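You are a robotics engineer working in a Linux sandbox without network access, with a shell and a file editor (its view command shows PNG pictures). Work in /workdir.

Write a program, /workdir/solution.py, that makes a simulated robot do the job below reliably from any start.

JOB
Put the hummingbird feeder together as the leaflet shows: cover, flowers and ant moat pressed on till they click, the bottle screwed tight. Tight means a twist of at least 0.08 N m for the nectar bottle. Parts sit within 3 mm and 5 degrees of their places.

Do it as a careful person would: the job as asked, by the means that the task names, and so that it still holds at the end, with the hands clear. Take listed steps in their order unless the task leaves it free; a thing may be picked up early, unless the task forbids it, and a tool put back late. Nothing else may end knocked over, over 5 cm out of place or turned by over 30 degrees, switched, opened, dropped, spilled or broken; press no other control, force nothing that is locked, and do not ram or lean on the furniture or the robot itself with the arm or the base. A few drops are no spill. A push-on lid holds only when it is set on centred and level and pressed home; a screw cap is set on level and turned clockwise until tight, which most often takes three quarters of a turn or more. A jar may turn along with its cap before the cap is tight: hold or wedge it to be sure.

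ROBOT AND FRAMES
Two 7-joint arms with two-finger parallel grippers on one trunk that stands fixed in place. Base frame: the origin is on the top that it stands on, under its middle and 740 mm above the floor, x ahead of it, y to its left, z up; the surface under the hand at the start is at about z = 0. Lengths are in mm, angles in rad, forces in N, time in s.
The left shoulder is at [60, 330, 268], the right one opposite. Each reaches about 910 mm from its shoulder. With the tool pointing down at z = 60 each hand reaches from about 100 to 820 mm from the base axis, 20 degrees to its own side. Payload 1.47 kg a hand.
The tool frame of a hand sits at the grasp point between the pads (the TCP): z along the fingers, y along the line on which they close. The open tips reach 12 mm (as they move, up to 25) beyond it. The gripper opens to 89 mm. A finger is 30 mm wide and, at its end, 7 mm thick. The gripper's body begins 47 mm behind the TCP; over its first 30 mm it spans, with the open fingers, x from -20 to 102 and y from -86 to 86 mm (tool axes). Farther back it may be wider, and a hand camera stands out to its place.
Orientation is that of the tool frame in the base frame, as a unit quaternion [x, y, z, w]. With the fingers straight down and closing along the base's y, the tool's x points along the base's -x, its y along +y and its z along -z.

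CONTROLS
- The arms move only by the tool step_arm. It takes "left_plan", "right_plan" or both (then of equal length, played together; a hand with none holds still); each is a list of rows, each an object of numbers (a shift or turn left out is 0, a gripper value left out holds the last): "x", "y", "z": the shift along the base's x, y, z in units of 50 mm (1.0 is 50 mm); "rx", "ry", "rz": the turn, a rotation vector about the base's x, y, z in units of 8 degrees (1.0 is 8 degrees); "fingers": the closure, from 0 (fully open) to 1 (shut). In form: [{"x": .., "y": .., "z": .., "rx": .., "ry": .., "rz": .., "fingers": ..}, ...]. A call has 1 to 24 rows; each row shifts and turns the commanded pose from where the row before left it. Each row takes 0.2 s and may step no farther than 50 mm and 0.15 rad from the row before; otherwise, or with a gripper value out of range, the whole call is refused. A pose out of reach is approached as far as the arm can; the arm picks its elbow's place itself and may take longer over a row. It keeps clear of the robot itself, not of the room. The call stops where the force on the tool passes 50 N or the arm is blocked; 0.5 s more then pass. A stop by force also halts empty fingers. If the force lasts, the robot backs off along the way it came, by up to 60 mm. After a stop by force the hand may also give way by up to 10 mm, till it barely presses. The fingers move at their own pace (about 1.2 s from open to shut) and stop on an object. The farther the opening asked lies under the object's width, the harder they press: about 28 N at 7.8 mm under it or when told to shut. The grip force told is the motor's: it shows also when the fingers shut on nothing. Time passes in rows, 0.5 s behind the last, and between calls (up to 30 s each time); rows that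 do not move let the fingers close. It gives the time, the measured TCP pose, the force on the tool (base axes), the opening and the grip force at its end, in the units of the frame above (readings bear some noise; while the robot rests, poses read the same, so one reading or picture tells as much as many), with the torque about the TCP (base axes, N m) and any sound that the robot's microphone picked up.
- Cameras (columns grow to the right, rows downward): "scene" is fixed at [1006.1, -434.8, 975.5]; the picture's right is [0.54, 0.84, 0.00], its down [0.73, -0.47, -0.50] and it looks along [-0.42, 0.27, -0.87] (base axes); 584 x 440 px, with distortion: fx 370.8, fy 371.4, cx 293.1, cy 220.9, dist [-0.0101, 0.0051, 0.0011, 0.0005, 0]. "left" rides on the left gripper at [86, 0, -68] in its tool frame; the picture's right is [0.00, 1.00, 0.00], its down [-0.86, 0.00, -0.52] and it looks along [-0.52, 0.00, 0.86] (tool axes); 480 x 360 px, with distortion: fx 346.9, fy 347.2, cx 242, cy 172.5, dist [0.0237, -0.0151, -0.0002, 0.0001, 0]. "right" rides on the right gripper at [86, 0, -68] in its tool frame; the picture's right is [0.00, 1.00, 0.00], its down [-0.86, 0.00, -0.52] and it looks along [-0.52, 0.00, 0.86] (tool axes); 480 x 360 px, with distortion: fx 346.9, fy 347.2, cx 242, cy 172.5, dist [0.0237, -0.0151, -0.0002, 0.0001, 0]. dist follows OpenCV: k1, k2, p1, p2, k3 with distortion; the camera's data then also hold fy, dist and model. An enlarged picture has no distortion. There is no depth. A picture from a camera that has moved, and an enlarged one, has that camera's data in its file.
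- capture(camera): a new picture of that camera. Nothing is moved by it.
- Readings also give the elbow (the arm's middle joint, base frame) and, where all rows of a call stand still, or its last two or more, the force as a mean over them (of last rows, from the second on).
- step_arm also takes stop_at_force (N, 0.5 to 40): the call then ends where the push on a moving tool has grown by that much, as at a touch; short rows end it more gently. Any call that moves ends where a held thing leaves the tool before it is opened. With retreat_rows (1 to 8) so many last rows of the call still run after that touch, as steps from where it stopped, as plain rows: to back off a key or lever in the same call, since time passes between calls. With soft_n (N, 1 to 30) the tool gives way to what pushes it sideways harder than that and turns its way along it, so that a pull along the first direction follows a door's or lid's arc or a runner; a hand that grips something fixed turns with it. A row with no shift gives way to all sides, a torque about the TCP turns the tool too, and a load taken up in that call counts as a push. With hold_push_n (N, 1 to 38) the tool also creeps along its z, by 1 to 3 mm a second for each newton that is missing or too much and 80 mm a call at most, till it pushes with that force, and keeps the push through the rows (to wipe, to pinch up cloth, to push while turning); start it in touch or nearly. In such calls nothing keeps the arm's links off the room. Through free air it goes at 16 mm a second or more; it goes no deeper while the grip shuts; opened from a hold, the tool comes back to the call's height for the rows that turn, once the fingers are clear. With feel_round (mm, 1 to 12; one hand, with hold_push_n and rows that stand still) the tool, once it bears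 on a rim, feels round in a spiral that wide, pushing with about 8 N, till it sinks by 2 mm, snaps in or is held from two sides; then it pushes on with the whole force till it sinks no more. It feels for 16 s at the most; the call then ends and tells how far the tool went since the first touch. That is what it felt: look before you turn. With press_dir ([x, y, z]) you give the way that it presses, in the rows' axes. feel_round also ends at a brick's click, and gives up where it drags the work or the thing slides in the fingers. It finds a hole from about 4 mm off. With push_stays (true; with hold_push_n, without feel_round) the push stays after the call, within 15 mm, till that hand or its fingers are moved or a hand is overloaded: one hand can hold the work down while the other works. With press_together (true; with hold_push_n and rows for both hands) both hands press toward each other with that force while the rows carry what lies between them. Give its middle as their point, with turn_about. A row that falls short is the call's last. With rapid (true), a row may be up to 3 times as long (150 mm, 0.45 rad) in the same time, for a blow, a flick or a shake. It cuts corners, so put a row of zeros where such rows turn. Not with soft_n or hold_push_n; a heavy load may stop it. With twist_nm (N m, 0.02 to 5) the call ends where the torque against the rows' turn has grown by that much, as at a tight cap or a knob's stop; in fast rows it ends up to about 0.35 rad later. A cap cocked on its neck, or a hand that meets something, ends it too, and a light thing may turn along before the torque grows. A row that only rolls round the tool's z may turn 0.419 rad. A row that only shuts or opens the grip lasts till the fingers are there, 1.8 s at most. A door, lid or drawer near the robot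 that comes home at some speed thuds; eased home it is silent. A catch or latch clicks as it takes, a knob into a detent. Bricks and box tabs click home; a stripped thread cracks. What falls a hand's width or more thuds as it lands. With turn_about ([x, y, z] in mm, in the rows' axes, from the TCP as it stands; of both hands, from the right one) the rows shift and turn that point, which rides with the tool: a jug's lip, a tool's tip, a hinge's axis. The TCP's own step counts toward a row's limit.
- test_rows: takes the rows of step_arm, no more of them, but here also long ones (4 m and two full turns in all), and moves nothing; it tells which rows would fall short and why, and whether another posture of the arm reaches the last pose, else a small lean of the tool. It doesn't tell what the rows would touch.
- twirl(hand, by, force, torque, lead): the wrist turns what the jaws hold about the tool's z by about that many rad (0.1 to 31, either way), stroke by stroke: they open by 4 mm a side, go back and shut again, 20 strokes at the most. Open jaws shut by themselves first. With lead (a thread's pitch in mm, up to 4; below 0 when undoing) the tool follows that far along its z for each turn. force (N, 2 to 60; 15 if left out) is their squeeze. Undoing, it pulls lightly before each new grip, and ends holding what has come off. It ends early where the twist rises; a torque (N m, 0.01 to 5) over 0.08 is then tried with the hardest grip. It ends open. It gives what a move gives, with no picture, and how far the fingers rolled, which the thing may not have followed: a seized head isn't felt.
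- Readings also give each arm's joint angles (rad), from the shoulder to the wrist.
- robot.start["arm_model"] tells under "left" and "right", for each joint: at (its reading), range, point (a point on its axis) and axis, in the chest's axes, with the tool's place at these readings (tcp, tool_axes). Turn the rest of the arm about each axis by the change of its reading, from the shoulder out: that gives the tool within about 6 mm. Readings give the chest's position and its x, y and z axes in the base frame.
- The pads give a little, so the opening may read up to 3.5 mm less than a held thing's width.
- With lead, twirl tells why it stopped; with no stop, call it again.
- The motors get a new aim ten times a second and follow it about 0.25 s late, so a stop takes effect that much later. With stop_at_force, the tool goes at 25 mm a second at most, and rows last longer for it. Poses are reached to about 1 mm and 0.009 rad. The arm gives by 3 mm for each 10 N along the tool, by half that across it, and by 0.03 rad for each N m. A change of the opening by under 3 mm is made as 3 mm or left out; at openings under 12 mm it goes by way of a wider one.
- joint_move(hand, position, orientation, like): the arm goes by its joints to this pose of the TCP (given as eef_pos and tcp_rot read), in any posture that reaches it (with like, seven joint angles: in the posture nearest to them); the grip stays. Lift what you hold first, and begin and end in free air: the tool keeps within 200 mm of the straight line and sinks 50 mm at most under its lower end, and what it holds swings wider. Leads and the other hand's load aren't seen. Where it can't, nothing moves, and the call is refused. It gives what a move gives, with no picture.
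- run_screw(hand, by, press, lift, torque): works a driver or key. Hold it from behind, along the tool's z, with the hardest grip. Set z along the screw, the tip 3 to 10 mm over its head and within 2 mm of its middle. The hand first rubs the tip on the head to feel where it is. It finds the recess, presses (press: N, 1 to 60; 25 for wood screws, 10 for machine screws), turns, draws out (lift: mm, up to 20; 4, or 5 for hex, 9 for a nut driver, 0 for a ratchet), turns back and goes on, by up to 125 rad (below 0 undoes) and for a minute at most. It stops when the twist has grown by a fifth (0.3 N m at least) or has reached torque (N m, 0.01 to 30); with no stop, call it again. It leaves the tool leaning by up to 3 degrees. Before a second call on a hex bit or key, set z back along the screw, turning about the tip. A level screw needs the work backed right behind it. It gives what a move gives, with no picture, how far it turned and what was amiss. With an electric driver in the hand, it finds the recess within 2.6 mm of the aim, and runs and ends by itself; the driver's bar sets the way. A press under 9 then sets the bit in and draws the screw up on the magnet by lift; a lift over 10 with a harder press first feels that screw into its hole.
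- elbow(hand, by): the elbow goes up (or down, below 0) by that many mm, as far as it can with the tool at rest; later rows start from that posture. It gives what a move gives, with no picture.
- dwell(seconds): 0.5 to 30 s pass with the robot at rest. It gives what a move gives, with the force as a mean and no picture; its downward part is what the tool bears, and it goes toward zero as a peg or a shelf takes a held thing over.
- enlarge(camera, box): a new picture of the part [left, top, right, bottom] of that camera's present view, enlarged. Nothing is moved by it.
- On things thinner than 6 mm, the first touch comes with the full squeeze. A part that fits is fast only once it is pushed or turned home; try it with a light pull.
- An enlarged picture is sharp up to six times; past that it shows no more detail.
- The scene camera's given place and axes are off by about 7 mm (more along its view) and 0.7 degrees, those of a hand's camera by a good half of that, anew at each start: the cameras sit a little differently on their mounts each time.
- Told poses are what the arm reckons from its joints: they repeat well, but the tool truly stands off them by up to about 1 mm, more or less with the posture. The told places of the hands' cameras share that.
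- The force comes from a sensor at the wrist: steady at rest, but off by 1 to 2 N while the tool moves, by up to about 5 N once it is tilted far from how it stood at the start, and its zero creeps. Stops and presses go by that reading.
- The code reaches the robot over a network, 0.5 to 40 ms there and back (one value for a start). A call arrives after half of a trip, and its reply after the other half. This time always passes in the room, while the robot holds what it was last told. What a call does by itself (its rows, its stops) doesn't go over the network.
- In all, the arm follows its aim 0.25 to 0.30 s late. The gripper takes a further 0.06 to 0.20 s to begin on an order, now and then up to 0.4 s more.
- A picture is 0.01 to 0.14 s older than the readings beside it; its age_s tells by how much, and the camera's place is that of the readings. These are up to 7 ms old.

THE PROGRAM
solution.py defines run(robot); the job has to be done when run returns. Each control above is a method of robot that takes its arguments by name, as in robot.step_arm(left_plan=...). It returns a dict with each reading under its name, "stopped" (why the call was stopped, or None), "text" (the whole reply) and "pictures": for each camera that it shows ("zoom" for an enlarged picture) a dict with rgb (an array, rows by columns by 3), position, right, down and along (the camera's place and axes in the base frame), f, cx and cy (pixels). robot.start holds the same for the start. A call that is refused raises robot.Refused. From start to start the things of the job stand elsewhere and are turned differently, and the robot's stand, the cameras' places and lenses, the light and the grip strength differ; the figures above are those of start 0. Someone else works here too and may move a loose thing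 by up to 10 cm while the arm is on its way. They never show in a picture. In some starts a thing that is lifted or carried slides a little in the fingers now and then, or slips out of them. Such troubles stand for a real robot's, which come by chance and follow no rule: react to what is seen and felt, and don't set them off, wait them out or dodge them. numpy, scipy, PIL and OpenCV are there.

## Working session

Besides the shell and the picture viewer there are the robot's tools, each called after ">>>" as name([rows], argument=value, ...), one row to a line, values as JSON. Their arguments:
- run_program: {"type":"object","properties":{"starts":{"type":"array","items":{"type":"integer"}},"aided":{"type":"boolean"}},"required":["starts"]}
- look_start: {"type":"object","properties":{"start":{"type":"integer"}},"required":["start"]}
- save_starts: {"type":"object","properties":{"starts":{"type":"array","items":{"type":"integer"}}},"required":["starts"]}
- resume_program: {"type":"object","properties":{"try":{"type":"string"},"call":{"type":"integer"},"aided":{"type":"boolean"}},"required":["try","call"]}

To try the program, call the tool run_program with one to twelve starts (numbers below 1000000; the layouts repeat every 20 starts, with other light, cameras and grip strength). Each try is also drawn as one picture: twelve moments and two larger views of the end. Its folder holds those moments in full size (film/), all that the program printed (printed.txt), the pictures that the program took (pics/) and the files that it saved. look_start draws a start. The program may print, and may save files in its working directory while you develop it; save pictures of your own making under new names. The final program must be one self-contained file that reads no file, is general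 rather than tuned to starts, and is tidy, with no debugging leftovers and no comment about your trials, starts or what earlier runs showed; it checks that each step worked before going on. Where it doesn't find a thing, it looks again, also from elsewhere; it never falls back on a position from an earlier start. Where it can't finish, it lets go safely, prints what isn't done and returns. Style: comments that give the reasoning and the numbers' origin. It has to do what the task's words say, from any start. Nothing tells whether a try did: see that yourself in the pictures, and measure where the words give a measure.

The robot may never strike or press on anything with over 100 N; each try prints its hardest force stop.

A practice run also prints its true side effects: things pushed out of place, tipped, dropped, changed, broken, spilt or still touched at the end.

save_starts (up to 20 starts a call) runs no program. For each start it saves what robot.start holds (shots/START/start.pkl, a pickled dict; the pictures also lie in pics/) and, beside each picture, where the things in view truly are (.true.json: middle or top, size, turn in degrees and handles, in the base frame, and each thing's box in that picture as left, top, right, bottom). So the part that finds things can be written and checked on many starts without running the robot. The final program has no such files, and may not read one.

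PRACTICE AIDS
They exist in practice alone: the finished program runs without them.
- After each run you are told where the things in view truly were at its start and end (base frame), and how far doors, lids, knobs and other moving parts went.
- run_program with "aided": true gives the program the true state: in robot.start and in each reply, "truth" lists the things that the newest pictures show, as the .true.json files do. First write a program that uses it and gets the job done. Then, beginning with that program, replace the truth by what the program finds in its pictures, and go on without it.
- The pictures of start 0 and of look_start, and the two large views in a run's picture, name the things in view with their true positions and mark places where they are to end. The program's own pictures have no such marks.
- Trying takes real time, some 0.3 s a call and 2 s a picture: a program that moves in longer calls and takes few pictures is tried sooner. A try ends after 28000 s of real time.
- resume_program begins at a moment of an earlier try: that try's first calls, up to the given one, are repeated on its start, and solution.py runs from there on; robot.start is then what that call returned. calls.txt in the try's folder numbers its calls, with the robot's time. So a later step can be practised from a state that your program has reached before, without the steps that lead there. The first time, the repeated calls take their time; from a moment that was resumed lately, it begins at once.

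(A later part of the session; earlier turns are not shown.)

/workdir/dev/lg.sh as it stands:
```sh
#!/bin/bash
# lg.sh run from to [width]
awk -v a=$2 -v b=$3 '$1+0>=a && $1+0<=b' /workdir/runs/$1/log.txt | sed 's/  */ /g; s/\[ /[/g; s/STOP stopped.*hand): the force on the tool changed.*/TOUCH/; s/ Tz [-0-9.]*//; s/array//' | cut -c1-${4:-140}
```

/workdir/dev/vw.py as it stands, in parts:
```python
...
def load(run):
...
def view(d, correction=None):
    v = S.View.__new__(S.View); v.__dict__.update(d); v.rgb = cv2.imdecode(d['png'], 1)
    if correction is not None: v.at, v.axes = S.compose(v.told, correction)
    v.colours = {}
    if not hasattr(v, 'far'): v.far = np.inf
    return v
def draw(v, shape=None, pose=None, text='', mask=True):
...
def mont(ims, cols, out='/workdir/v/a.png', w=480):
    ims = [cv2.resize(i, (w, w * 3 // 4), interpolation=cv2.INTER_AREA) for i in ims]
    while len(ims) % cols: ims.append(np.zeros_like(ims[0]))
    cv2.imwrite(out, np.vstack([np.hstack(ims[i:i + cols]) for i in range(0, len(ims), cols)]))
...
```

>>> run_program(starts=[40,42,46,47,50,51,53,54,55,57,58,59], aided=true)

```text
start 40: the program ran to its end; ended at 474 s after 396 calls; force stops 0; side effects: none; picture: runs/031_start40/film.png
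truly, at the start (base frame, mm): feeder basin middle [432.0, -124.0, 20.0], turned -155.0 degrees; perch ring middle [656.0, -168.0, 10.0], turned -83.0 degrees; feeder cover middle [872.0, -249.0, 15.0], turned -59.0 degrees; plastic flower middle [-26.0, -193.0, 13.0], turned 152.0 degrees; plastic flower middle [145.0, -29.0, 13.0], turned -149.0 degrees; plastic flower middle [273.0, -170.0, 13.0], turned 105.0 degrees; plastic flower middle [255.0, -51.0, 11.0], turned -11.0 degrees; nectar bottle middle [43.0, -188.0, 29.0], turned -134.0 degrees; ant moat middle [253.0, 2.0, 28.0], turned -83.0 degrees; feeder leaflet middle [459.0, 313.0, 133.0], turned -4.0 degrees; drying board middle [153.0, -109.0, 28.0], turned 0.0 degrees
truly, at the end (base frame, mm): feeder basin middle [443.0, -133.0, 20.0], turned -178.0 degrees; perch ring middle [443.0, -133.0, 28.0], turned -76.0 degrees; feeder cover middle [443.0, -133.0, 45.0], turned 0.0 degrees; plastic flower middle [474.0, -163.0, 58.0], turned 160.0 degrees; plastic flower middle [413.0, -163.0, 58.0], turned -133.0 degrees; plastic flower middle [413.0, -102.0, 58.0], turned 142.0 degrees; plastic flower middle [473.0, -102.0, 58.0], turned -151.0 degrees; nectar bottle middle [443.0, -133.0, 105.0], turned -163.0 degrees; ant moat middle [443.0, -133.0, 180.0], turned -112.0 degrees
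330 the bottle: the bottle has shifted out of this grip's reach
474 The feeder is assembled.

start 42: the program ran to its end; ended at 439 s after 372 calls; force stops 0; side effects: none; picture: runs/031_start42/film.png
truly, at the start (base frame, mm): feeder basin middle [194.0, 195.0, 20.0], turned 179.0 degrees; perch ring middle [386.0, 60.0, 10.0], turned -92.0 degrees; feeder cover middle [304.0, -222.0, 15.0], turned 177.0 degrees; plastic flower middle [394.0, 522.0, 13.0], turned -31.0 degrees; plastic flower middle [166.0, 563.0, 25.0], turned -167.0 degrees; plastic flower middle [383.0, 381.0, 13.0], turned -4.0 degrees; plastic flower middle [163.0, 67.0, 13.0], turned 133.0 degrees; nectar bottle middle [349.0, 444.0, 27.0], turned -8.0 degrees; ant moat middle [415.0, 321.0, 28.0], turned -177.0 degrees; drying board middle [194.0, 539.0, 28.0], turned -85.0 degrees; feeder leaflet middle [614.0, 249.0, 133.0], turned -93.0 degrees
truly, at the end (base frame, mm): feeder basin middle [222.0, -73.0, 20.0], turned -152.0 degrees; perch ring middle [222.0, -73.0, 28.0], turned -96.0 degrees; feeder cover middle [222.0, -73.0, 45.0], turned 167.0 degrees; plastic flower middle [245.0, -109.0, 58.0], turned 176.0 degrees; plastic flower middle [258.0, -50.0, 58.0], turned 40.0 degrees; plastic flower middle [199.0, -37.0, 58.0], turned -41.0 degrees; plastic flower middle [186.0, -96.0, 58.0], turned 175.0 degrees; nectar bottle middle [222.0, -73.0, 105.0], turned -26.0 degrees; ant moat middle [222.0, -73.0, 180.0], turned 87.0 degrees
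132 the flowers: the left arm was stopped: stopped (left hand): the held thing left the tool; the commanded pose is now the measured one
228 the flowers: the fingers met something on their way to the flower
238 the flowers: the fingers met something on their way to the flower
254 the flowers: the fingers met something on their way to the flower
439 The feeder is assembled.

start 46: the program ran to its end; ended at 360 s after 339 calls; force stops 0; side effects: none; picture: runs/031_start46/film.png
truly, at the start (base frame, mm): feeder basin middle [379.0, 250.0, 20.0], turned -126.0 degrees; perch ring middle [361.0, 22.0, 10.0], turned -93.0 degrees; feeder cover middle [170.0, -179.0, 15.0], turned 111.0 degrees; plastic flower middle [177.0, 438.0, 13.0], turned 167.0 degrees; plastic flower middle [173.0, 613.0, 25.0], turned -85.0 degrees; plastic flower middle [298.0, 463.0, 13.0], turned -90.0 degrees; nectar bottle middle [116.0, 578.0, 27.0], turned 74.0 degrees; ant moat middle [392.0, 459.0, 28.0], turned 48.0 degrees; feeder leaflet middle [632.0, 265.0, 133.0], turned -85.0 degrees; drying board middle [216.0, 542.0, 28.0], turned -83.0 degrees
truly, at the end (base frame, mm): feeder basin middle [359.0, 241.0, 20.0], turned -147.0 degrees; perch ring middle [359.0, 241.0, 28.0], turned -34.0 degrees; feeder cover middle [359.0, 241.0, 45.0], turned 146.0 degrees; plastic flower middle [317.0, 234.0, 58.0], turned 164.0 degrees; plastic flower middle [402.0, 249.0, 58.0], turned -84.0 degrees; plastic flower middle [352.0, 284.0, 58.0], turned 121.0 degrees; plastic flower middle [367.0, 199.0, 58.0], turned 15.0 degrees; nectar bottle middle [359.0, 241.0, 105.0], turned 88.0 degrees; ant moat middle [359.0, 241.0, 180.0], turned 31.0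 degrees
360 The feeder is assembled.

start 47: the program ran to its end; ended at 340 s after 291 calls; force stops 0; side effects: none; picture: runs/031_start47/film.png
truly, at the start (base frame, mm): feeder basin middle [253.0, 237.0, 20.0], turned -7.0 degrees; perch ring middle [271.0, -3.0, 10.0], turned -113.0 degrees; feeder cover middle [390.0, -227.0, 15.0], turned -155.0 degrees; plastic flower middle [254.0, 572.0, 25.0], turned -39.0 degrees; plastic flower middle [120.0, 601.0, 13.0], turned 96.0 degrees; plastic flower middle [333.0, 579.0, 13.0], turned 88.0 degrees; plastic flower middle [384.0, 269.0, 13.0], turned 7.0 degrees; nectar bottle middle [116.0, 763.0, 27.0], turned -165.0 degrees; ant moat middle [357.0, 405.0, 28.0], turned 65.0 degrees; feeder leaflet middle [568.0, 170.0, 133.0], turned -106.0 degrees; drying board middle [231.0, 561.0, 28.0], turned -92.0 degrees
truly, at the end (base frame, mm): feeder basin middle [259.0, 234.0, 20.0], turned -13.0 degrees; perch ring middle [260.0, 233.0, 28.0], turned -153.0 degrees; feeder cover middle [259.0, 234.0, 45.0], turned -96.0 degrees; plastic flower middle [292.0, 261.0, 58.0], turned -59.0 degrees; plastic flower middle [226.0, 206.0, 58.0], turned -64.0 degrees; plastic flower middle [287.0, 201.0, 58.0], turned 135.0 degrees; plastic flower middle [232.0, 267.0, 58.0], turned 3.0 degrees; nectar bottle middle [259.0, 234.0, 105.0], turned 145.0 degrees; ant moat middle [259.0, 234.0, 180.0], turned 0.0 degrees
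57 the ring: the fingers missed the ring
340 The feeder is assembled.

start 50: the program ran to its end; ended at 337 s after 284 calls; force stops 0; side effects: none; picture: runs/031_start50/film.png
truly, at the start (base frame, mm): feeder basin middle [413.0, 233.0, 20.0], turned 2.0 degrees; perch ring middle [350.0, 40.0, 10.0], turned -6.0 degrees; feeder cover middle [313.0, -189.0, 15.0], turned 179.0 degrees; plastic flower middle [281.0, 266.0, 13.0], turned -21.0 degrees; plastic flower middle [388.0, 432.0, 13.0], turned -173.0 degrees; plastic flower middle [210.0, 274.0, 13.0], turned 34.0 degrees; plastic flower middle [214.0, 163.0, 13.0], turned 70.0 degrees; nectar bottle middle [138.0, 620.0, 27.0], turned 104.0 degrees; ant moat middle [383.0, 551.0, 28.0], turned 171.0 degrees; feeder leaflet middle [634.0, 269.0, 133.0], turned -94.0 degrees; drying board middle [240.0, 498.0, 28.0], turned -90.0 degrees
truly, at the end (base frame, mm): feeder basin middle [418.0, 229.0, 20.0], turned -2.0 degrees; perch ring middle [418.0, 230.0, 28.0], turned 16.0 degrees; feeder cover middle [418.0, 229.0, 45.0], turned -144.0 degrees; plastic flower middle [375.0, 237.0, 58.0], turned -4.0 degrees; plastic flower middle [425.0, 272.0, 58.0], turned -177.0 degrees; plastic flower middle [411.0, 187.0, 58.0], turned -135.0 degrees; plastic flower middle [460.0, 222.0, 58.0], turned 92.0 degrees; nectar bottle middle [418.0, 229.0, 105.0], turned 123.0 degrees; ant moat middle [418.0, 229.0, 180.0], turned 132.0 degrees
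337 The feeder is assembled.

start 51: the program ran to its end; ended at 410 s after 369 calls; force stops 0; side effects: none; picture: runs/031_start51/film.png
truly, at the start (base frame, mm): feeder basin middle [422.0, 135.0, 20.0], turned 154.0 degrees; perch ring middle [212.0, -82.0, 10.0], turned 97.0 degrees; feeder cover middle [18.0, 148.0, 15.0], turned -92.0 degrees; plastic flower middle [588.0, -53.0, 13.0], turned -175.0 degrees; plastic flower middle [627.0, 29.0, 13.0], turned -93.0 degrees; plastic flower middle [365.0, -45.0, 13.0], turned -21.0 degrees; plastic flower middle [800.0, 172.0, 13.0], turned -164.0 degrees; nectar bottle middle [674.0, 193.0, 28.0], turned 138.0 degrees; ant moat middle [729.0, -131.0, 28.0], turned -64.0 degrees; feeder leaflet middle [560.0, -335.0, 133.0], turned 178.0 degrees; drying board middle [748.0, 110.0, 28.0], turned 180.0 degrees
truly, at the end (base frame, mm): feeder basin middle [429.0, 130.0, 20.0], turned 152.0 degrees; perch ring middle [430.0, 129.0, 28.0], turned 41.0 degrees; feeder cover middle [429.0, 130.0, 45.0], turned -159.0 degrees; plastic flower middle [412.0, 91.0, 58.0], turned -168.0 degrees; plastic flower middle [469.0, 113.0, 58.0], turned -163.0 degrees; plastic flower middle [447.0, 170.0, 58.0], turned 7.0 degrees; plastic flower middle [390.0, 147.0, 58.0], turned 57.0 degrees; nectar bottle middle [429.0, 130.0, 105.0], turned 59.0 degrees; ant moat middle [429.0, 130.0, 180.0], turned -35.0 degrees
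93 the cover: the right hand finds no way there
127 the cover: the right arm was stopped: stopped (right hand): the held thing left the tool; the commanded pose is now the measured one
150 the cover: the right arm was stopped: stopped (right hand): the held thing left the tool; the commanded pose is now the measured one
410 The feeder is assembled.

start 53: the program ran to its end; ended at 425 s after 372 calls; force stops 0; side effects: none; picture: runs/031_start53/film.png
truly, at the start (base frame, mm): feeder basin middle [349.0, 259.0, 20.0], turned 6.0 degrees; perch ring middle [295.0, 10.0, 10.0], turned 88.0 degrees; feeder cover middle [256.0, -197.0, 15.0], turned 59.0 degrees; plastic flower middle [376.0, 448.0, 13.0], turned -171.0 degrees; plastic flower middle [101.0, 558.0, 13.0], turned -118.0 degrees; plastic flower middle [277.0, 396.0, 11.0], turned -81.0 degrees; plastic flower middle [268.0, 369.0, 13.0], turned 51.0 degrees; nectar bottle middle [113.0, 686.0, 27.0], turned 102.0 degrees; ant moat middle [171.0, 215.0, 28.0], turned 158.0 degrees; feeder leaflet middle [588.0, 273.0, 133.0], turned -96.0 degrees; drying board middle [238.0, 605.0, 28.0], turned -77.0 degrees
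truly, at the end (base frame, mm): feeder basin middle [335.0, 224.0, 20.0], turned -38.0 degrees; perch ring middle [334.0, 224.0, 28.0], turned 156.0 degrees; feeder cover middle [335.0, 224.0, 45.0], turned 92.0 degrees; plastic flower middle [364.0, 256.0, 58.0], turned 168.0 degrees; plastic flower middle [303.0, 254.0, 58.0], turned 135.0 degrees; plastic flower middle [366.0, 195.0, 58.0], turned 137.0 degrees; plastic flower middle [306.0, 193.0, 58.0], turned 15.0 degrees; nectar bottle middle [335.0, 224.0, 105.0], turned 40.0 degrees; ant moat middle [335.0, 224.0, 180.0], turned 129.0 degrees
425 The feeder is assembled.

start 54: the program ran to its end; ended at 525 s after 439 calls; force stops 1, the hardest at 50 N; side effects: none; picture: runs/031_start54/film.png
truly, at the start (base frame, mm): feeder basin middle [246.0, 232.0, 20.0], turned -74.0 degrees; perch ring middle [314.0, -7.0, 10.0], turned -106.0 degrees; feeder cover middle [345.0, -256.0, 15.0], turned -179.0 degrees; plastic flower middle [373.0, 494.0, 13.0], turned -162.0 degrees; plastic flower middle [291.0, 384.0, 25.0], turned -42.0 degrees; plastic flower middle [163.0, 692.0, 13.0], turned 60.0 degrees; plastic flower middle [416.0, 147.0, 13.0], turned 166.0 degrees; nectar bottle middle [176.0, 602.0, 27.0], turned 157.0 degrees; ant moat middle [386.0, 295.0, 28.0], turned 108.0 degrees; drying board middle [269.0, 516.0, 28.0], turned -92.0 degrees; feeder leaflet middle [626.0, 254.0, 133.0], turned -88.0 degrees
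truly, at the end (base frame, mm): feeder basin middle [279.0, 204.0, 20.0], turned -61.0 degrees; perch ring middle [279.0, 204.0, 28.0], turned -67.0 degrees; feeder cover middle [279.0, 204.0, 45.0], turned -112.0 degrees; plastic flower middle [239.0, 187.0, 58.0], turned -106.0 degrees; plastic flower middle [262.0, 243.0, 58.0], turned -93.0 degrees; plastic flower middle [295.0, 164.0, 58.0], turned 57.0 degrees; plastic flower middle [319.0, 220.0, 58.0], turned 79.0 degrees; nectar bottle middle [279.0, 204.0, 105.0], turned 44.0 degrees; ant moat middle [279.0, 204.0, 180.0], turned 25.0 degrees
173 the flowers: the left arm was stopped: stopped (left hand): the held thing left the tool; the commanded pose is now the measured one
216 the flowers: the flower is no longer as it was
290 the flowers: the left arm was stopped: stopped in row 1 (left hand): the force on the tool passed its limit at 50 N (the readings are from after the stop); the commanded pose is now the measured one
297 the flowers: the feeder was not where it had been
304 the flowers: the flower does not click
353 the flowers: the right arm was stopped: stopped (right hand): the held thing left the tool; the commanded pose is now the measured one
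525 The feeder is assembled.

start 55: the program ran to its end; ended at 337 s after 296 calls; force stops 0; side effects: none; picture: runs/031_start55/film.png
truly, at the start (base frame, mm): feeder basin middle [180.0, 6.0, 20.0], turned 19.0 degrees; perch ring middle [351.0, -200.0, 10.0], turned -92.0 degrees; feeder cover middle [232.0, -439.0, 15.0], turned -117.0 degrees; plastic flower middle [178.0, 372.0, 13.0], turned 47.0 degrees; plastic flower middle [148.0, 431.0, 11.0], turned -150.0 degrees; plastic flower middle [308.0, -60.0, 13.0], turned -76.0 degrees; plastic flower middle [421.0, 0.0, 13.0], turned 63.0 degrees; nectar bottle middle [321.0, 352.0, 27.0], turned 92.0 degrees; ant moat middle [479.0, 187.0, 28.0], turned -159.0 degrees; feeder leaflet middle [567.0, -138.0, 133.0], turned -91.0 degrees; drying board middle [240.0, 298.0, 28.0], turned -90.0 degrees
truly, at the end (base frame, mm): feeder basin middle [237.0, 32.0, 20.0], turned 7.0 degrees; perch ring middle [236.0, 32.0, 28.0], turned -64.0 degrees; feeder cover middle [237.0, 32.0, 45.0], turned -90.0 degrees; plastic flower middle [268.0, 63.0, 58.0], turned 103.0 degrees; plastic flower middle [267.0, 2.0, 58.0], turned 114.0 degrees; plastic flower middle [207.0, 63.0, 58.0], turned -66.0 degrees; plastic flower middle [206.0, 2.0, 58.0], turned 156.0 degrees; nectar bottle middle [237.0, 32.0, 105.0], turned 40.0 degrees; ant moat middle [237.0, 32.0, 180.0], turned 164.0 degrees
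337 The feeder is assembled.

start 57: the program ran to its end; ended at 382 s after 313 calls; force stops 0; side effects: none; picture: runs/031_start57/film.png
truly, at the start (base frame, mm): feeder basin middle [326.0, 228.0, 20.0], turned -14.0 degrees; perch ring middle [257.0, -39.0, 10.0], turned -10.0 degrees; feeder cover middle [338.0, -258.0, 15.0], turned -82.0 degrees; plastic flower middle [146.0, 590.0, 13.0], turned 99.0 degrees; plastic flower middle [169.0, 307.0, 13.0], turned -122.0 degrees; plastic flower middle [439.0, 278.0, 13.0], turned -68.0 degrees; plastic flower middle [198.0, 712.0, 12.0], turned 126.0 degrees; nectar bottle middle [317.0, 536.0, 27.0], turned -119.0 degrees; ant moat middle [418.0, 393.0, 28.0], turned 14.0 degrees; feeder leaflet middle [595.0, 160.0, 133.0], turned -88.0 degrees; drying board middle [244.0, 537.0, 28.0], turned -100.0 degrees
truly, at the end (base frame, mm): feeder basin middle [359.0, 165.0, 20.0], turned -29.0 degrees; perch ring middle [360.0, 165.0, 28.0], turned -18.0 degrees; feeder cover middle [359.0, 165.0, 45.0], turned -52.0 degrees; plastic flower middle [365.0, 208.0, 58.0], turned -4.0 degrees; plastic flower middle [354.0, 122.0, 58.0], turned -69.0 degrees; plastic flower middle [317.0, 171.0, 58.0], turned -18.0 degrees; plastic flower middle [402.0, 159.0, 58.0], turned -24.0 degrees; nectar bottle middle [359.0, 165.0, 105.0], turned 73.0 degrees; ant moat middle [359.0, 165.0, 180.0], turned -30.0 degrees
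382 The feeder is assembled.

start 58: the program ran to its end; ended at 402 s after 322 calls; force stops 0; side effects: none; picture: runs/031_start58/film.png
truly, at the start (base frame, mm): feeder basin middle [500.0, -70.0, 20.0], turned 0.0 degrees; perch ring middle [699.0, -31.0, 10.0], turned 85.0 degrees; feeder cover middle [911.0, -180.0, 15.0], turned -168.0 degrees; plastic flower middle [221.0, 37.0, 13.0], turned 131.0 degrees; plastic flower middle [224.0, -38.0, 13.0], turned 87.0 degrees; plastic flower middle [425.0, 64.0, 13.0], turned 50.0 degrees; plastic flower middle [179.0, -206.0, 13.0], turned 8.0 degrees; nectar bottle middle [-147.0, -100.0, 26.0], turned -16.0 degrees; ant moat middle [337.0, 6.0, 28.0], turned -67.0 degrees; feeder leaflet middle [500.0, 339.0, 133.0], turned 0.0 degrees; drying board middle [203.0, -110.0, 28.0], turned 0.0 degrees
truly, at the end (base frame, mm): feeder basin middle [504.0, -71.0, 20.0], turned -13.0 degrees; perch ring middle [504.0, -70.0, 28.0], turned 108.0 degrees; feeder cover middle [504.0, -71.0, 45.0], turned -96.0 degrees; plastic flower middle [470.0, -98.0, 58.0], turned 118.0 degrees; plastic flower middle [531.0, -104.0, 58.0], turned 150.0 degrees; plastic flower middle [537.0, -44.0, 58.0], turned -14.0 degrees; plastic flower middle [477.0, -37.0, 58.0], turned 45.0 degrees; nectar bottle middle [504.0, -71.0, 105.0], turned 44.0 degrees; ant moat middle [504.0, -71.0, 180.0], turned -59.0 degrees
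230 the bottle: the bottle has shifted out of this grip's reach
402 The feeder is assembled.

start 59: the program ran to its end; ended at 679 s after 605 calls; force stops 0; side effects: feeder bottle on the floor; picture: runs/031_start59/film.png
truly, at the start (base frame, mm): feeder basin middle [254.0, 212.0, 20.0], turned -24.0 degrees; perch ring middle [356.0, -26.0, 10.0], turned -85.0 degrees; feeder cover middle [401.0, -244.0, 15.0], turned 105.0 degrees; plastic flower middle [157.0, 508.0, 13.0], turned 42.0 degrees; plastic flower middle [439.0, 398.0, 13.0], turned -150.0 degrees; plastic flower middle [167.0, 457.0, 13.0], turned 167.0 degrees; plastic flower middle [234.0, 513.0, 24.0], turned 4.0 degrees; nectar bottle middle [204.0, 616.0, 39.0], turned 23.0 degrees; ant moat middle [344.0, 454.0, 28.0], turned -85.0 degrees; feeder leaflet middle [579.0, 191.0, 133.0], turned -88.0 degrees; drying board middle [240.0, 498.0, 28.0], turned -90.0 degrees
truly, at the end (base frame, mm): feeder basin middle [342.0, 195.0, 20.0], turned -30.0 degrees; perch ring middle [342.0, 195.0, 28.0], turned -56.0 degrees; feeder cover middle [342.0, 195.0, 45.0], turned 134.0 degrees; plastic flower middle [341.0, 152.0, 58.0], turned 51.0 degrees; plastic flower middle [343.0, 238.0, 58.0], turned -114.0 degrees; plastic flower middle [299.0, 196.0, 58.0], turned -23.0 degrees; plastic flower middle [385.0, 194.0, 58.0], turned -55.0 degrees; ant moat middle [344.0, 454.0, 28.0], turned -85.0 degrees
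56 the ring: the fingers missed the basin
127 the cover: the cover slipped out
249 the flowers: the flower has shifted out of this grip's reach
260 the flowers: the fingers met something on their way to the flower
353 the bottle: the bottle is nowhere to be seen
397 the bottle: the bottle is nowhere to be seen
445 the bottle: the bottle is nowhere to be seen
489 the bottle: the bottle is nowhere to be seen
536 the bottle: the bottle is nowhere to be seen
581 the bottle: the bottle is nowhere to be seen
628 the bottle: the bottle is nowhere to be seen
673 the bottle: the bottle is nowhere to be seen
679 Not done: the bottle, the ant moat
```

```bash
cd /workdir && grep -n "bottle" runs/031_start59/log.txt | head -20 | sed 's/  */ /g' | cut -c1-170; dev/lg.sh 031_start59 195 315 150
```

```text
27: 35.5 SPOT bottle [202. 614. 27.] v12
221:243.5 SEE identify bottle v63 [204.1 616. 39. ] tilt 90.6 low 11.5 share 0.62 err [ 0.1 -0. -0. ] tilt 90 
290:311.4 SEE identify bottle v76 [167.7 637.5 34.6] tilt 101.5 low 0.0 share 0.02 err [951.7 411.5 747.6] tilt 90 LOW
292:313.3 SPOT bottle None v77
294:317.5 SPOT bottle None v78
313:352.6 SPOT bottle None v88
314:352.6 SPOT bottle None v88
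315:352.6 SPOT bottle None v88
316:352.6 SPOT bottle None v88
317:352.6 SPOT bottle None v88
318:352.6 PRINT the bottle: the bottle is nowhere to be seen
321:359.8 SPOT bottle None v97
323:364.0 SPOT bottle None v98
342:397.1 SPOT bottle None v108
343:397.1 SPOT bottle None v108
344:397.1 SPOT bottle None v108
345:397.1 SPOT bottle None v108
346:397.1 SPOT bottle None v108
347:397.1 PRINT the bottle: the bottle is nowhere to be seen
350:405.1 SPOT bottle None v117
195.9 #168 joint_move<leg<leg l [152. 461.4 93.9] tilt 15 F [-0.6 0.5 0. ] w 24.8 q7 2.03 
195.9 SEE confirm flower v52 [166.8 457.5 12.3] tilt 0.0 low -0.0 share 0.98 err [-0.2 0.5 -0.7] tilt 0 
196.9 #170 line<pick<bring l [154.2 460. 85.2] tilt 14 F [-0.5 0.2 0.1] w 24.8 q7 2.03 
199.3 #171 feel<pick<bring l [166. 457.8 40.7] tilt 14 F [-0.5 0.3 0. ] w 24.8 q7 2.23 
200.4 #172 fingers<pick<bring l [166. 457.9 40.7] tilt 14 F [-0.5 0.2 0. ] w 13.9 q7 2.23 
201.4 #173 line<lift<pick l [165.9 457.9 96.2] tilt 14 F [-0.3 0.3 -0.4] w 13.9 q7 1.93 
201.4 HAND flower v53 d [-0.5 0.1 0. ] [0. -0.2 -0.3] share 0.83 err [-0.1 0.8 -0.3] tilt 1 
201.4 REFUSED joint_move joint_move<leg<leg it found no way there; nothing moved
203.4 #175 joint_move<leg<leg l [349.5 528.4 139.3] tilt 36 F [-0.8 0.8 0.4] w 13.9 q7 1.42 
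203.4 REFUSED joint_move joint_move<leg<leg it found no way there; nothing moved
204.6 #176 joint_move<leg<leg l [412. 528.1 170.2] tilt 43 F [-0.4 0.7 0.4] w 13.9 q7 1.16 
205.8 #177 joint_move<leg<leg l [448.3 505.2 189.5] tilt 43 F [-0.1 0.5 0.2] w 13.9 q7 0.92 
208.4 #178 joint_move<leg<leg l [297.8 195.6 160.2] tilt 14 F [0. 0.3 -0.1] w 13.9 q7 -0.08 
209.4 #179 joint_move<leg<reach l [297.8 196.7 119.1] tilt 14 F [-0.2 0.2 0.3] w 13.9 q7 -0.08 
209.4 HAND flower v54 d [-0.2 0.1 -0.1] [0. 0.1 0.2] share 0.87 err [0.4 0. -0.2] tilt 1 
209.4 SEE follow cover v55 [341.8 195.7 44.9] tilt 0.1 low 29.8 share 1.00 err [0.8 0.7 -0.1] tilt 0 
210.7 dwell [-0.1, 0.2, 0.0] [-0.1, -0.1, -0.1]
211.8 #183 feel<lower<insert l [299.7 195.7 107.3] tilt 14 F [-0.1 0. 0.1] w 13.9 q7 -0.07 
212.7 #184 feel<lower<insert l [300.7 195.9 99.6] tilt 15 F [-0.3 0.3 0.1] w 13.9 q7 -0.08 
214.1 #185 feel<lower<insert l [299.8 195.9 86. ] tilt 15 F [-0.3 0.2 0.1] w 13.9 q7 -0.08 TOUCH
214.9 #186 line<shift<press l [299.9 195.9 86. ] tilt 15 F [-0.4 0.1 -0.2] w 13.9 q7 -0.08 
216.5 #187 fingers<release<click_in l [299.5 196. 86.5] tilt 14 F [-0.2 0.2 0. ] w 24.8 q7 -0.09 
217.5 #188 line<release<click_in l [312.3 189.9 139.6] tilt 15 F [-0.3 0.3 -0.3] w 24.8 q7 -0.08 
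220.0 #189 joint_move<leg<reach l [170.7 532.7 96.5] tilt 13 F [-0.1 0.2 0.1] w 24.8 q7 0.01 
220.0 SEE identify flower v56 [156.6 508.5 12.3] tilt 0.0 low -0.0 share 1.00 err [-0.4 0.5 -0.7] tilt 0 
220.0 PLAN flower ('left', 'grip 1', ([341.3, 152.8, 45. ]), 0.0, True) cpu 0.1
221.7 #191 fingers<pick<bring l [170.9 532.7 96.5] tilt 13 F [-0.3 0.1 -0.1] w 24.8 q7 0.00 
222.6 #192 joint_move<leg<reach l [162.5 522. 94.1] tilt 14 F [-0.3 0. -0.3] w 24.8 q7 -0.06 
222.6 SEE confirm flower v57 [156.7 508.1 12.3] tilt 0.0 low -0.0 share 1.00 err [-0.3 0.1 -0.7] tilt 0 
223.6 #194 line<pick<bring l [161.4 519.3 84.5] tilt 15 F [-0.3 0.1 -0.3] w 24.8 q7 -0.05 
225.9 #195 feel<pick<bring l [157.9 510. 41.9] tilt 14 F [-0.4 0.1 0. ] w 24.8 q7 -0.06 
227.3 #196 fingers<pick<bring l [157.8 509.9 41.6] tilt 14 F [-0.5 0. -0.1] w 13.9 q7 -0.06 
228.3 #197 line<lift<pick l [157.1 509.2 97.2] tilt 14 F [-0.3 0.2 -0.1] w 13.9 q7 -0.07 
228.3 HAND flower v58 d [-0.1 0.1 -0.1] [-0. -0.2 -0.2] share 0.87 err [-0.6 0.7 -0. ] tilt 0 
229.7 #199 joint_move<leg<reach l [171.1 532.6 96.9] tilt 13 F [-0.4 0.1 -0.3] w 13.9 q7 -0.00 
232.1 #200 joint_move<leg<reach l [342.1 154.7 231. ] tilt 14 F [0. -0.1 -0.1] w 13.5 q7 -1.46 
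233.3 #201 joint_move<leg<reach l [341.7 154.3 120.9] tilt 14 F [-0.2 0. -0.2] w 13.5 q7 -1.34 
233.3 HAND flower v59 d [0.2 -0.3 -0.4] [1.2 -1.4 -4.3] share 0.90 err [-0.1 1.5 -0.3] tilt 2 
233.3 SEE follow cover v60 [341.9 197.3 44.9] tilt 0.1 low 29.8 share 1.00 err [0.9 1.3 -0.1] tilt 0 
234.7 dwell [-0.2, 0.1, -0.3] [-0.2, -0.1, -0.1]
235.8 #205 feel<lower<insert l [341.5 156.4 107.8] tilt 13 F [-0.1 0.1 -0.2] w 13.5 q7 -1.33 
236.7 #206 feel<lower<insert l [341.1 156. 100.1] tilt 13 F [-0.3 0.1 -0.2] w 13.5 q7 -1.33 
238.1 #207 feel<lower<insert l [341.5 155.5 87.1] tilt 13 F [-0.4 0.3 -1. ] w 13.5 q7 -1.29 TOUCH
238.9 #208 line<shift<press l [341.8 155.2 87.2] tilt 13 F [0.1 0.1 -0.5] w 13.5 q7 -1.29 
240.1 #209 fingers<release<click_in l [341.5 155.4 87.1] tilt 13 F [-0.2 0.1 -0.4] w 24.4 q7 -1.29 
241.0 #210 line<release<click_in l [345.1 168. 141.5] tilt 13 F [-0.2 0.2 -0.4] w 24.4 q7 -1.35 
243.5 #211 joint_move<leg<reach l [233.6 545.2 109.2] tilt 13 F [-0.2 0.1 -0.3] w 24.4 q7 -0.49 
243.5 SEE identify flower v61 [233.6 512.6 22.9] tilt 123.8 low 11.9 share 0.91 err [-0.4 -0.4 -1.1] tilt 41 
243.5 SEE refine_board board v62 [239.3 500.9 27.4] tilt 0.1 low -0.4 share 0.85 err [-0.7 2.9 -0.6] tilt 0 
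243.5 BOARD [239.3 500.9 27.4] -90
243.5 SEE identify bottle v63 [204.1 616. 39. ] tilt 90.6 low 11.5 share 0.62 err [0.1 -0. -0. ] tilt 90 
243.5 PLAN flower None cpu 0.1
243.5 PLAN flower ('left', 'grip 23', ([235., 90., 0.]), None, False) cpu 0.8
247.4 #215 fingers<pick<move l [233.7 545.1 109.1] tilt 13 F [-0.2 0.1 -0.2] w 40.3 q7 -0.49 
248.8 #216 joint_move<leg<reach l [233.5 513.1 101.5] tilt 0 F [-0.2 0.1 -0.1] w 40.3 q7 -0.09 
248.8 SEE confirm flower v64 [234.7 512.5 23.8] tilt 130.6 low 12.0 share 0.85 err [0.7 -0.5 -0.2] tilt 41 
248.8 PRINT the flowers: the flower has shifted out of this grip's reach
250.3 #218 joint_move<leg<reach l [258.5 526.5 108.1] tilt 13 F [-0.1 -0.1 -0.3] w 40.3 q7 0.18 
250.3 SEE identify flower v65 [234.5 513.6 24.4] tilt 41.1 low 12.1 share 1.00 err [0.5 0.6 0.4] tilt 41 
250.3 SEE refine_board board v66 [239.2 500.2 27.4] tilt 0.1 low -0.4 share 0.98 err [-0.8 2.2 -0.6] tilt 0 
250.3 BOARD [239.2 500.2 27.4] -90
250.3 PLAN flower ('left', 'grip 1', ([384.8, 197.3, 45. ]), 0.0, True) cpu 0.1
252.8 #221 fingers<pick<bring l [258.6 526.2 108.1] tilt 13 F [-0.2 0. -0.1] w 24.4 q7 0.18 
256.4 #222 joint_move<leg<reach l [230.6 556.3 96.1] tilt 27 F [-0.5 0.2 -0.5] w 24.4 q7 2.75 
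256.4 SEE confirm flower v67 [234.1 513.7 24.2] tilt 41.1 low 11.9 share 0.99 err [0.1 0.7 0.2] tilt 41 
257.4 #224 line<pick<bring l [230.8 551.4 86.8] tilt 27 F [-0.5 0.1 -0.3] w 24.4 q7 2.75 
259.8 #225 feel<pick<bring l [232.3 533.7 52.3] tilt 27 F [-0.8 -0.4 0.9] w 24.4 q7 2.79 TOUCH
259.8 PRINT the flowers: the fingers met something on their way to the flower
263.2 #226 feel<recover<persist l [229.4 565.9 115.1] tilt 27 F [-0.5 0.1 -0.2] w 24.4 q7 2.75 
264.3 #227 joint_move<leg<reach l [234.1 530.1 111.5] tilt 16 F [-0.5 0.1 -0.3] w 24.4 q7 2.64 
264.3 SEE identify flower v68 [233.8 513.1 23.8] tilt 41.8 low 11.4 share 0.96 err [-0.2 0.1 -0.2] tilt 41 
264.3 SEE refine_board board v69 [239.8 499. 27.3] tilt 0.1 low -0.5 share 1.00 err [-0.2 1. -0.7] tilt 0 
264.3 BOARD [239.8 499. 27.3] -90
264.3 PLAN flower ('left', 'grip 3', ([384.8, 197.3, 45. ]), 0.0, True) cpu 0.3
266.6 #230 fingers<pick<bring l [234.2 530.2 111.6] tilt 16 F [-0.4 0.3 -0.1] w 24.4 q7 2.64 
269.8 #231 joint_move<leg<reach l [296.7 697.1 135.2] tilt 40 F [-0.7 0.3 0.4] w 24.4 q7 1.71 
270.8 #232 joint_move<leg<reach l [271.7 681.5 92.1] tilt 39 F [-0.2 0.2 0.4] w 24.4 q7 1.45 
272.0 #233 joint_move<leg<reach l [361.4 628.1 86.7] tilt 32 F [-0.5 0.4 0.2] w 24.4 q7 1.20 
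273.4 #234 joint_move<leg<reach l [386. 608.2 90.5] tilt 33 F [-0.5 0.3 0.1] w 24.4 q7 1.10 
274.8 #235 joint_move<leg<reach l [342.3 645. 136.6] tilt 31 F [-0.4 0.2 -0.1] w 24.4 q7 0.52 
276.2 #236 joint_move<leg<reach l [223.6 542.7 100.6] tilt 16 F [-0.3 0. -0.4] w 24.4 q7 0.09 
276.2 SEE confirm flower v70 [233.7 513.1 24.3] tilt 41.8 low 11.9 share 0.99 err [-0.3 0.1 0.3] tilt 41 
277.1 #238 line<pick<bring l [225.6 541.7 92.8] tilt 16 F [-0.4 0.1 -0.2] w 24.4 q7 0.10 
279.6 #239 feel<pick<bring l [231.5 530.6 48.5] tilt 16 F [-0.3 0.2 -0.1] w 24.4 q7 0.23 
281.1 #240 fingers<pick<bring l [231.3 530.7 49.2] tilt 16 F [-1.6 -0.1 2.2] w 13.9 q7 0.22 
282.2 #241 line<lift<pick l [231.7 530.4 103.9] tilt 16 F [-0.5 0.2 -0.6] w 13.9 q7 0.04 
282.2 HAND flower v71 d [0.2 -0. 0.1] [1.3 -3.9 0. ] share 0.88 err [-0.2 1.1 0. ] tilt 39 
284.2 #243 joint_move<leg<reach l [231.7 530.7 214.5] tilt 15 F [-0.3 0.2 -0.4] w 13.9 q7 -0.23 heard: thud, thud, thud, thud
284.2 REFUSED joint_move joint_move<leg<leg it found no way there; nothing moved
285.7 #244 joint_move<leg<leg l [459.3 445.5 258.4] tilt 43 F [-0.8 0.3 -0.1] w 13.9 q7 0.31 
285.7 REFUSED joint_move joint_move<leg<leg it found no way there; nothing moved
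286.9 #245 joint_move<leg<leg l [526. 394.7 298.3] tilt 53 F [-0.6 0.4 -0.1] w 13.9 q7 0.53 
288.0 #246 joint_move<leg<leg l [556.8 348.6 326. ] tilt 59 F [-0.7 0.6 -2. ] w 13.9 q7 0.82 
288.0 REFUSED joint_move joint_move<leg<leg it found no way there; nothing moved
288.0 REFUSED joint_move joint_move<leg<leg it found no way there; nothing moved
289.1 #247 joint_move<leg<leg l [558.3 306.5 334.8] tilt 58 F [-0.5 0.5 1. ] w 13.5 q7 1.09 
290.3 #248 joint_move<leg<leg l [529.6 268.7 316. ] tilt 51 F [-0.2 0.2 0.4] w 13.5 q7 1.36 
291.9 #249 joint_move<leg<leg l [383.3 195.6 232.3] tilt 25 F [-0.4 0.5 -0.1] w 13.5 q7 1.91 
293.1 #250 joint_move<leg<reach l [383.7 195.9 121.8] tilt 25 F [-0.5 0.1 0. ] w 13.5 q7 1.65 
293.1 HAND flower v72 d [-0.8 0.2 0.8] [0.3 -7.2 0.4] share 0.85 err [0.6 1.2 -0.4] tilt 0 
293.1 SEE follow cover v73 [341.5 196.3 45. ] tilt 0.0 low 30.0 share 0.99 err [-0.5 0.3 -0. ] tilt 0 
294.4 dwell [-0.5, 0.2, 0.0] [0.0, -0.1, 0.0]
295.5 #254 feel<lower<insert l [383.4 196.1 109.9] tilt 21 F [-0.4 0.4 0. ] w 13.5 q7 1.73 
296.4 #255 feel<lower<insert l [383.2 195.9 102.1] tilt 21 F [-0.3 0.3 0.1] w 13.5 q7 1.70 
297.5 #256 feel<lower<insert l [384. 195.7 97.3] tilt 21 F [-0.4 0.3 -0.1] w 13.5 q7 1.67 TOUCH
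298.3 #257 line<lower<insert l [384.6 194.9 105.5] tilt 21 F [-0.4 0.4 -0.1] w 13.5 q7 1.71 
299.3 dwell [-0.3, 0.2, -0.2] [0.0, -0.2, 0.0]
300.1 #259 line<lower<insert l [383. 195.8 122.6] tilt 21 F [-0.3 0.2 -0.4] w 13.5 q7 1.76 
300.1 HAND flower v74 d [0. 0.1 0.4] [0. -0.4 0.4] share 0.87 err [0.3 0.7 -0.5] tilt 6 
300.1 SEE follow cover v75 [341.6 195.9 45. ] tilt 0.0 low 29.9 share 0.95 err [-0.4 -0.1 -0. ] tilt 0 
301.4 dwell [-0.4, 0.3, -0.2] [-0.1, -0.1, 0.0]
302.5 #263 feel<lower<insert l [381. 194.2 109.6] tilt 28 F [-0.4 0.1 0. ] w 13.5 q7 1.47 
303.4 #264 feel<lower<insert l [380.9 194.3 101.8] tilt 28 F [-0.5 0.3 0. ] w 13.5 q7 1.44 
304.9 #265 feel<lower<insert l [381.9 194. 89.6] tilt 28 F [-0.3 0.2 1.3] w 13.5 q7 1.35 TOUCH
305.6 #266 line<shift<press l [382.4 193.9 88. ] tilt 28 F [-1.1 1.1 5.2] w 13.5 q7 1.34 heard: snap
306.4 #267 line<shift<press l [382.4 193.9 88. ] tilt 28 F [-1.1 0.9 3.6] w 13.5 q7 1.34 
307.6 #268 fingers<release<click_in l [382.5 193.7 87. ] tilt 28 F [-0.2 0.1 0.1] w 24.4 q7 1.33 
308.6 #269 line<release<click_in l [358.2 184.6 136.8] tilt 28 F [-0.3 0. -0.2] w 24.4 q7 1.57 
311.4 #270 joint_move<leg<reach l [201.3 617.9 176.1] tilt 16 F [-0.2 0.1 -0.4] w 24.4 q7 1.97 
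311.4 SEE identify bottle v76 [167.7 637.5 34.6] tilt 101.5 low 0.0 share 0.02 err [951.7 411.5 747.6] tilt 90 LOW
313.3 #272 joint_move<leg<reach l [260.8 517.4 277.9] tilt 1 F [-0.1 0. -0.3] w 24.4 q7 2.15 
313.3 SPOT bottle None v77
```

View /workdir/runs/031_start59/film.png

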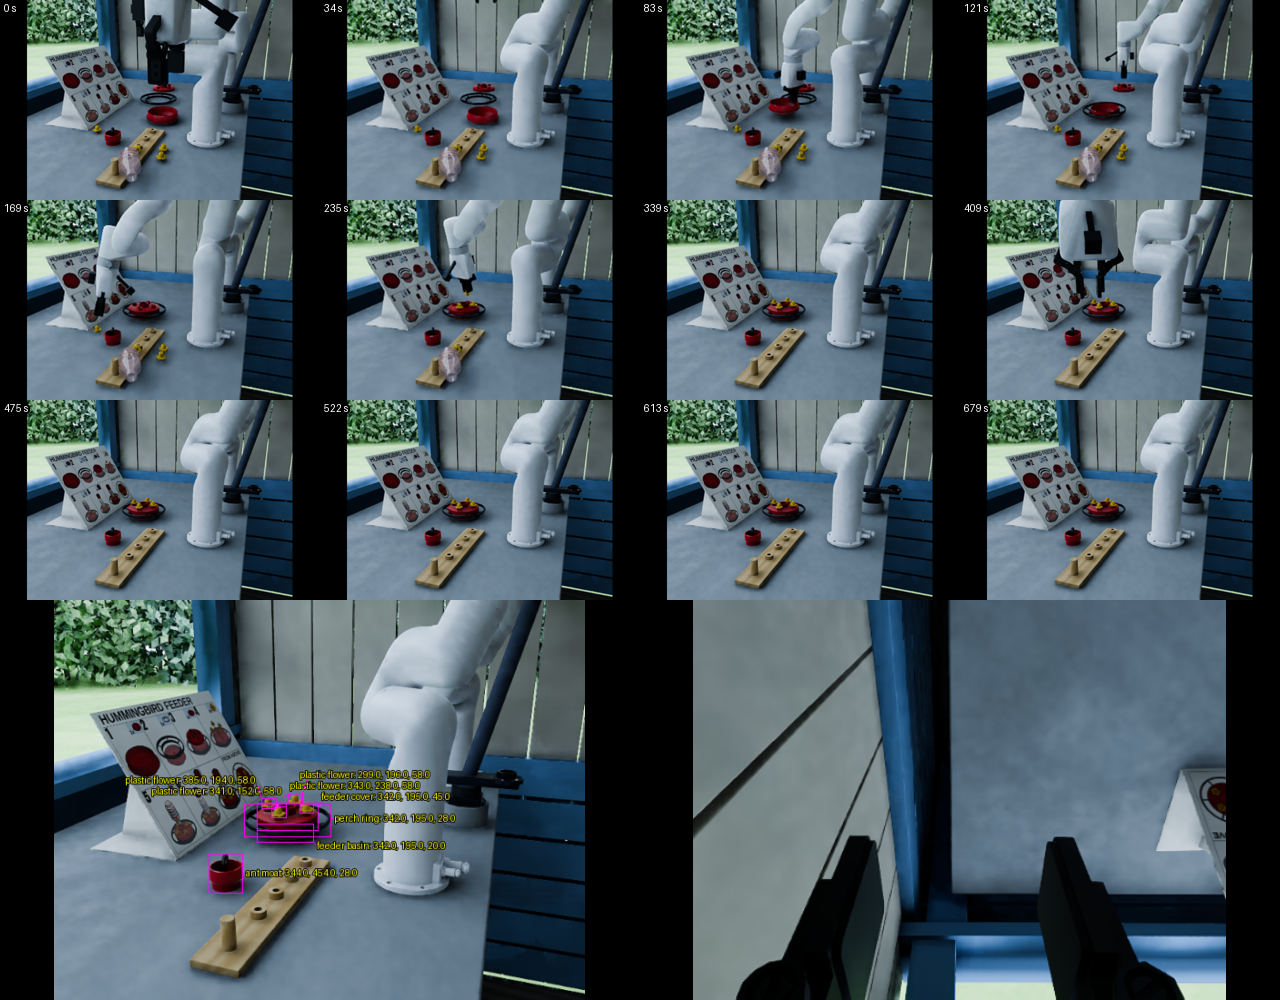

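```bash
cd /workdir && PYTHONPATH=dev python3 - <<'EOF'
from vw import *
V,F=load('031_start59')
for i in range(61,74):
    d=V[i]; print(i,round(d['t'],1),[ (t['name'][:8],np.round(t['centre'],1).tolist(), t.get('yaw', t.get('turn'))) for t in d['truth'] if 'bottle' in t['name'] or 'board' in t['name']])
print(V[63]['truth'][0].keys())
mont([draw(view(V[i]),text=f"v{i} {V[i]['t']:.0f}s",mask=False) for i in (62,63,66,67,69,70)],3,w=420)
EOF
```

```text
Traceback (most recent call last):
  File "<stdin>", line 1, in <module>
  File "/workdir/dev/vw.py", line 2, in <module>
    import pickle, glob, types, numpy as np, cv2, sys
ModuleNotFoundError: No module named 'cv2'
```

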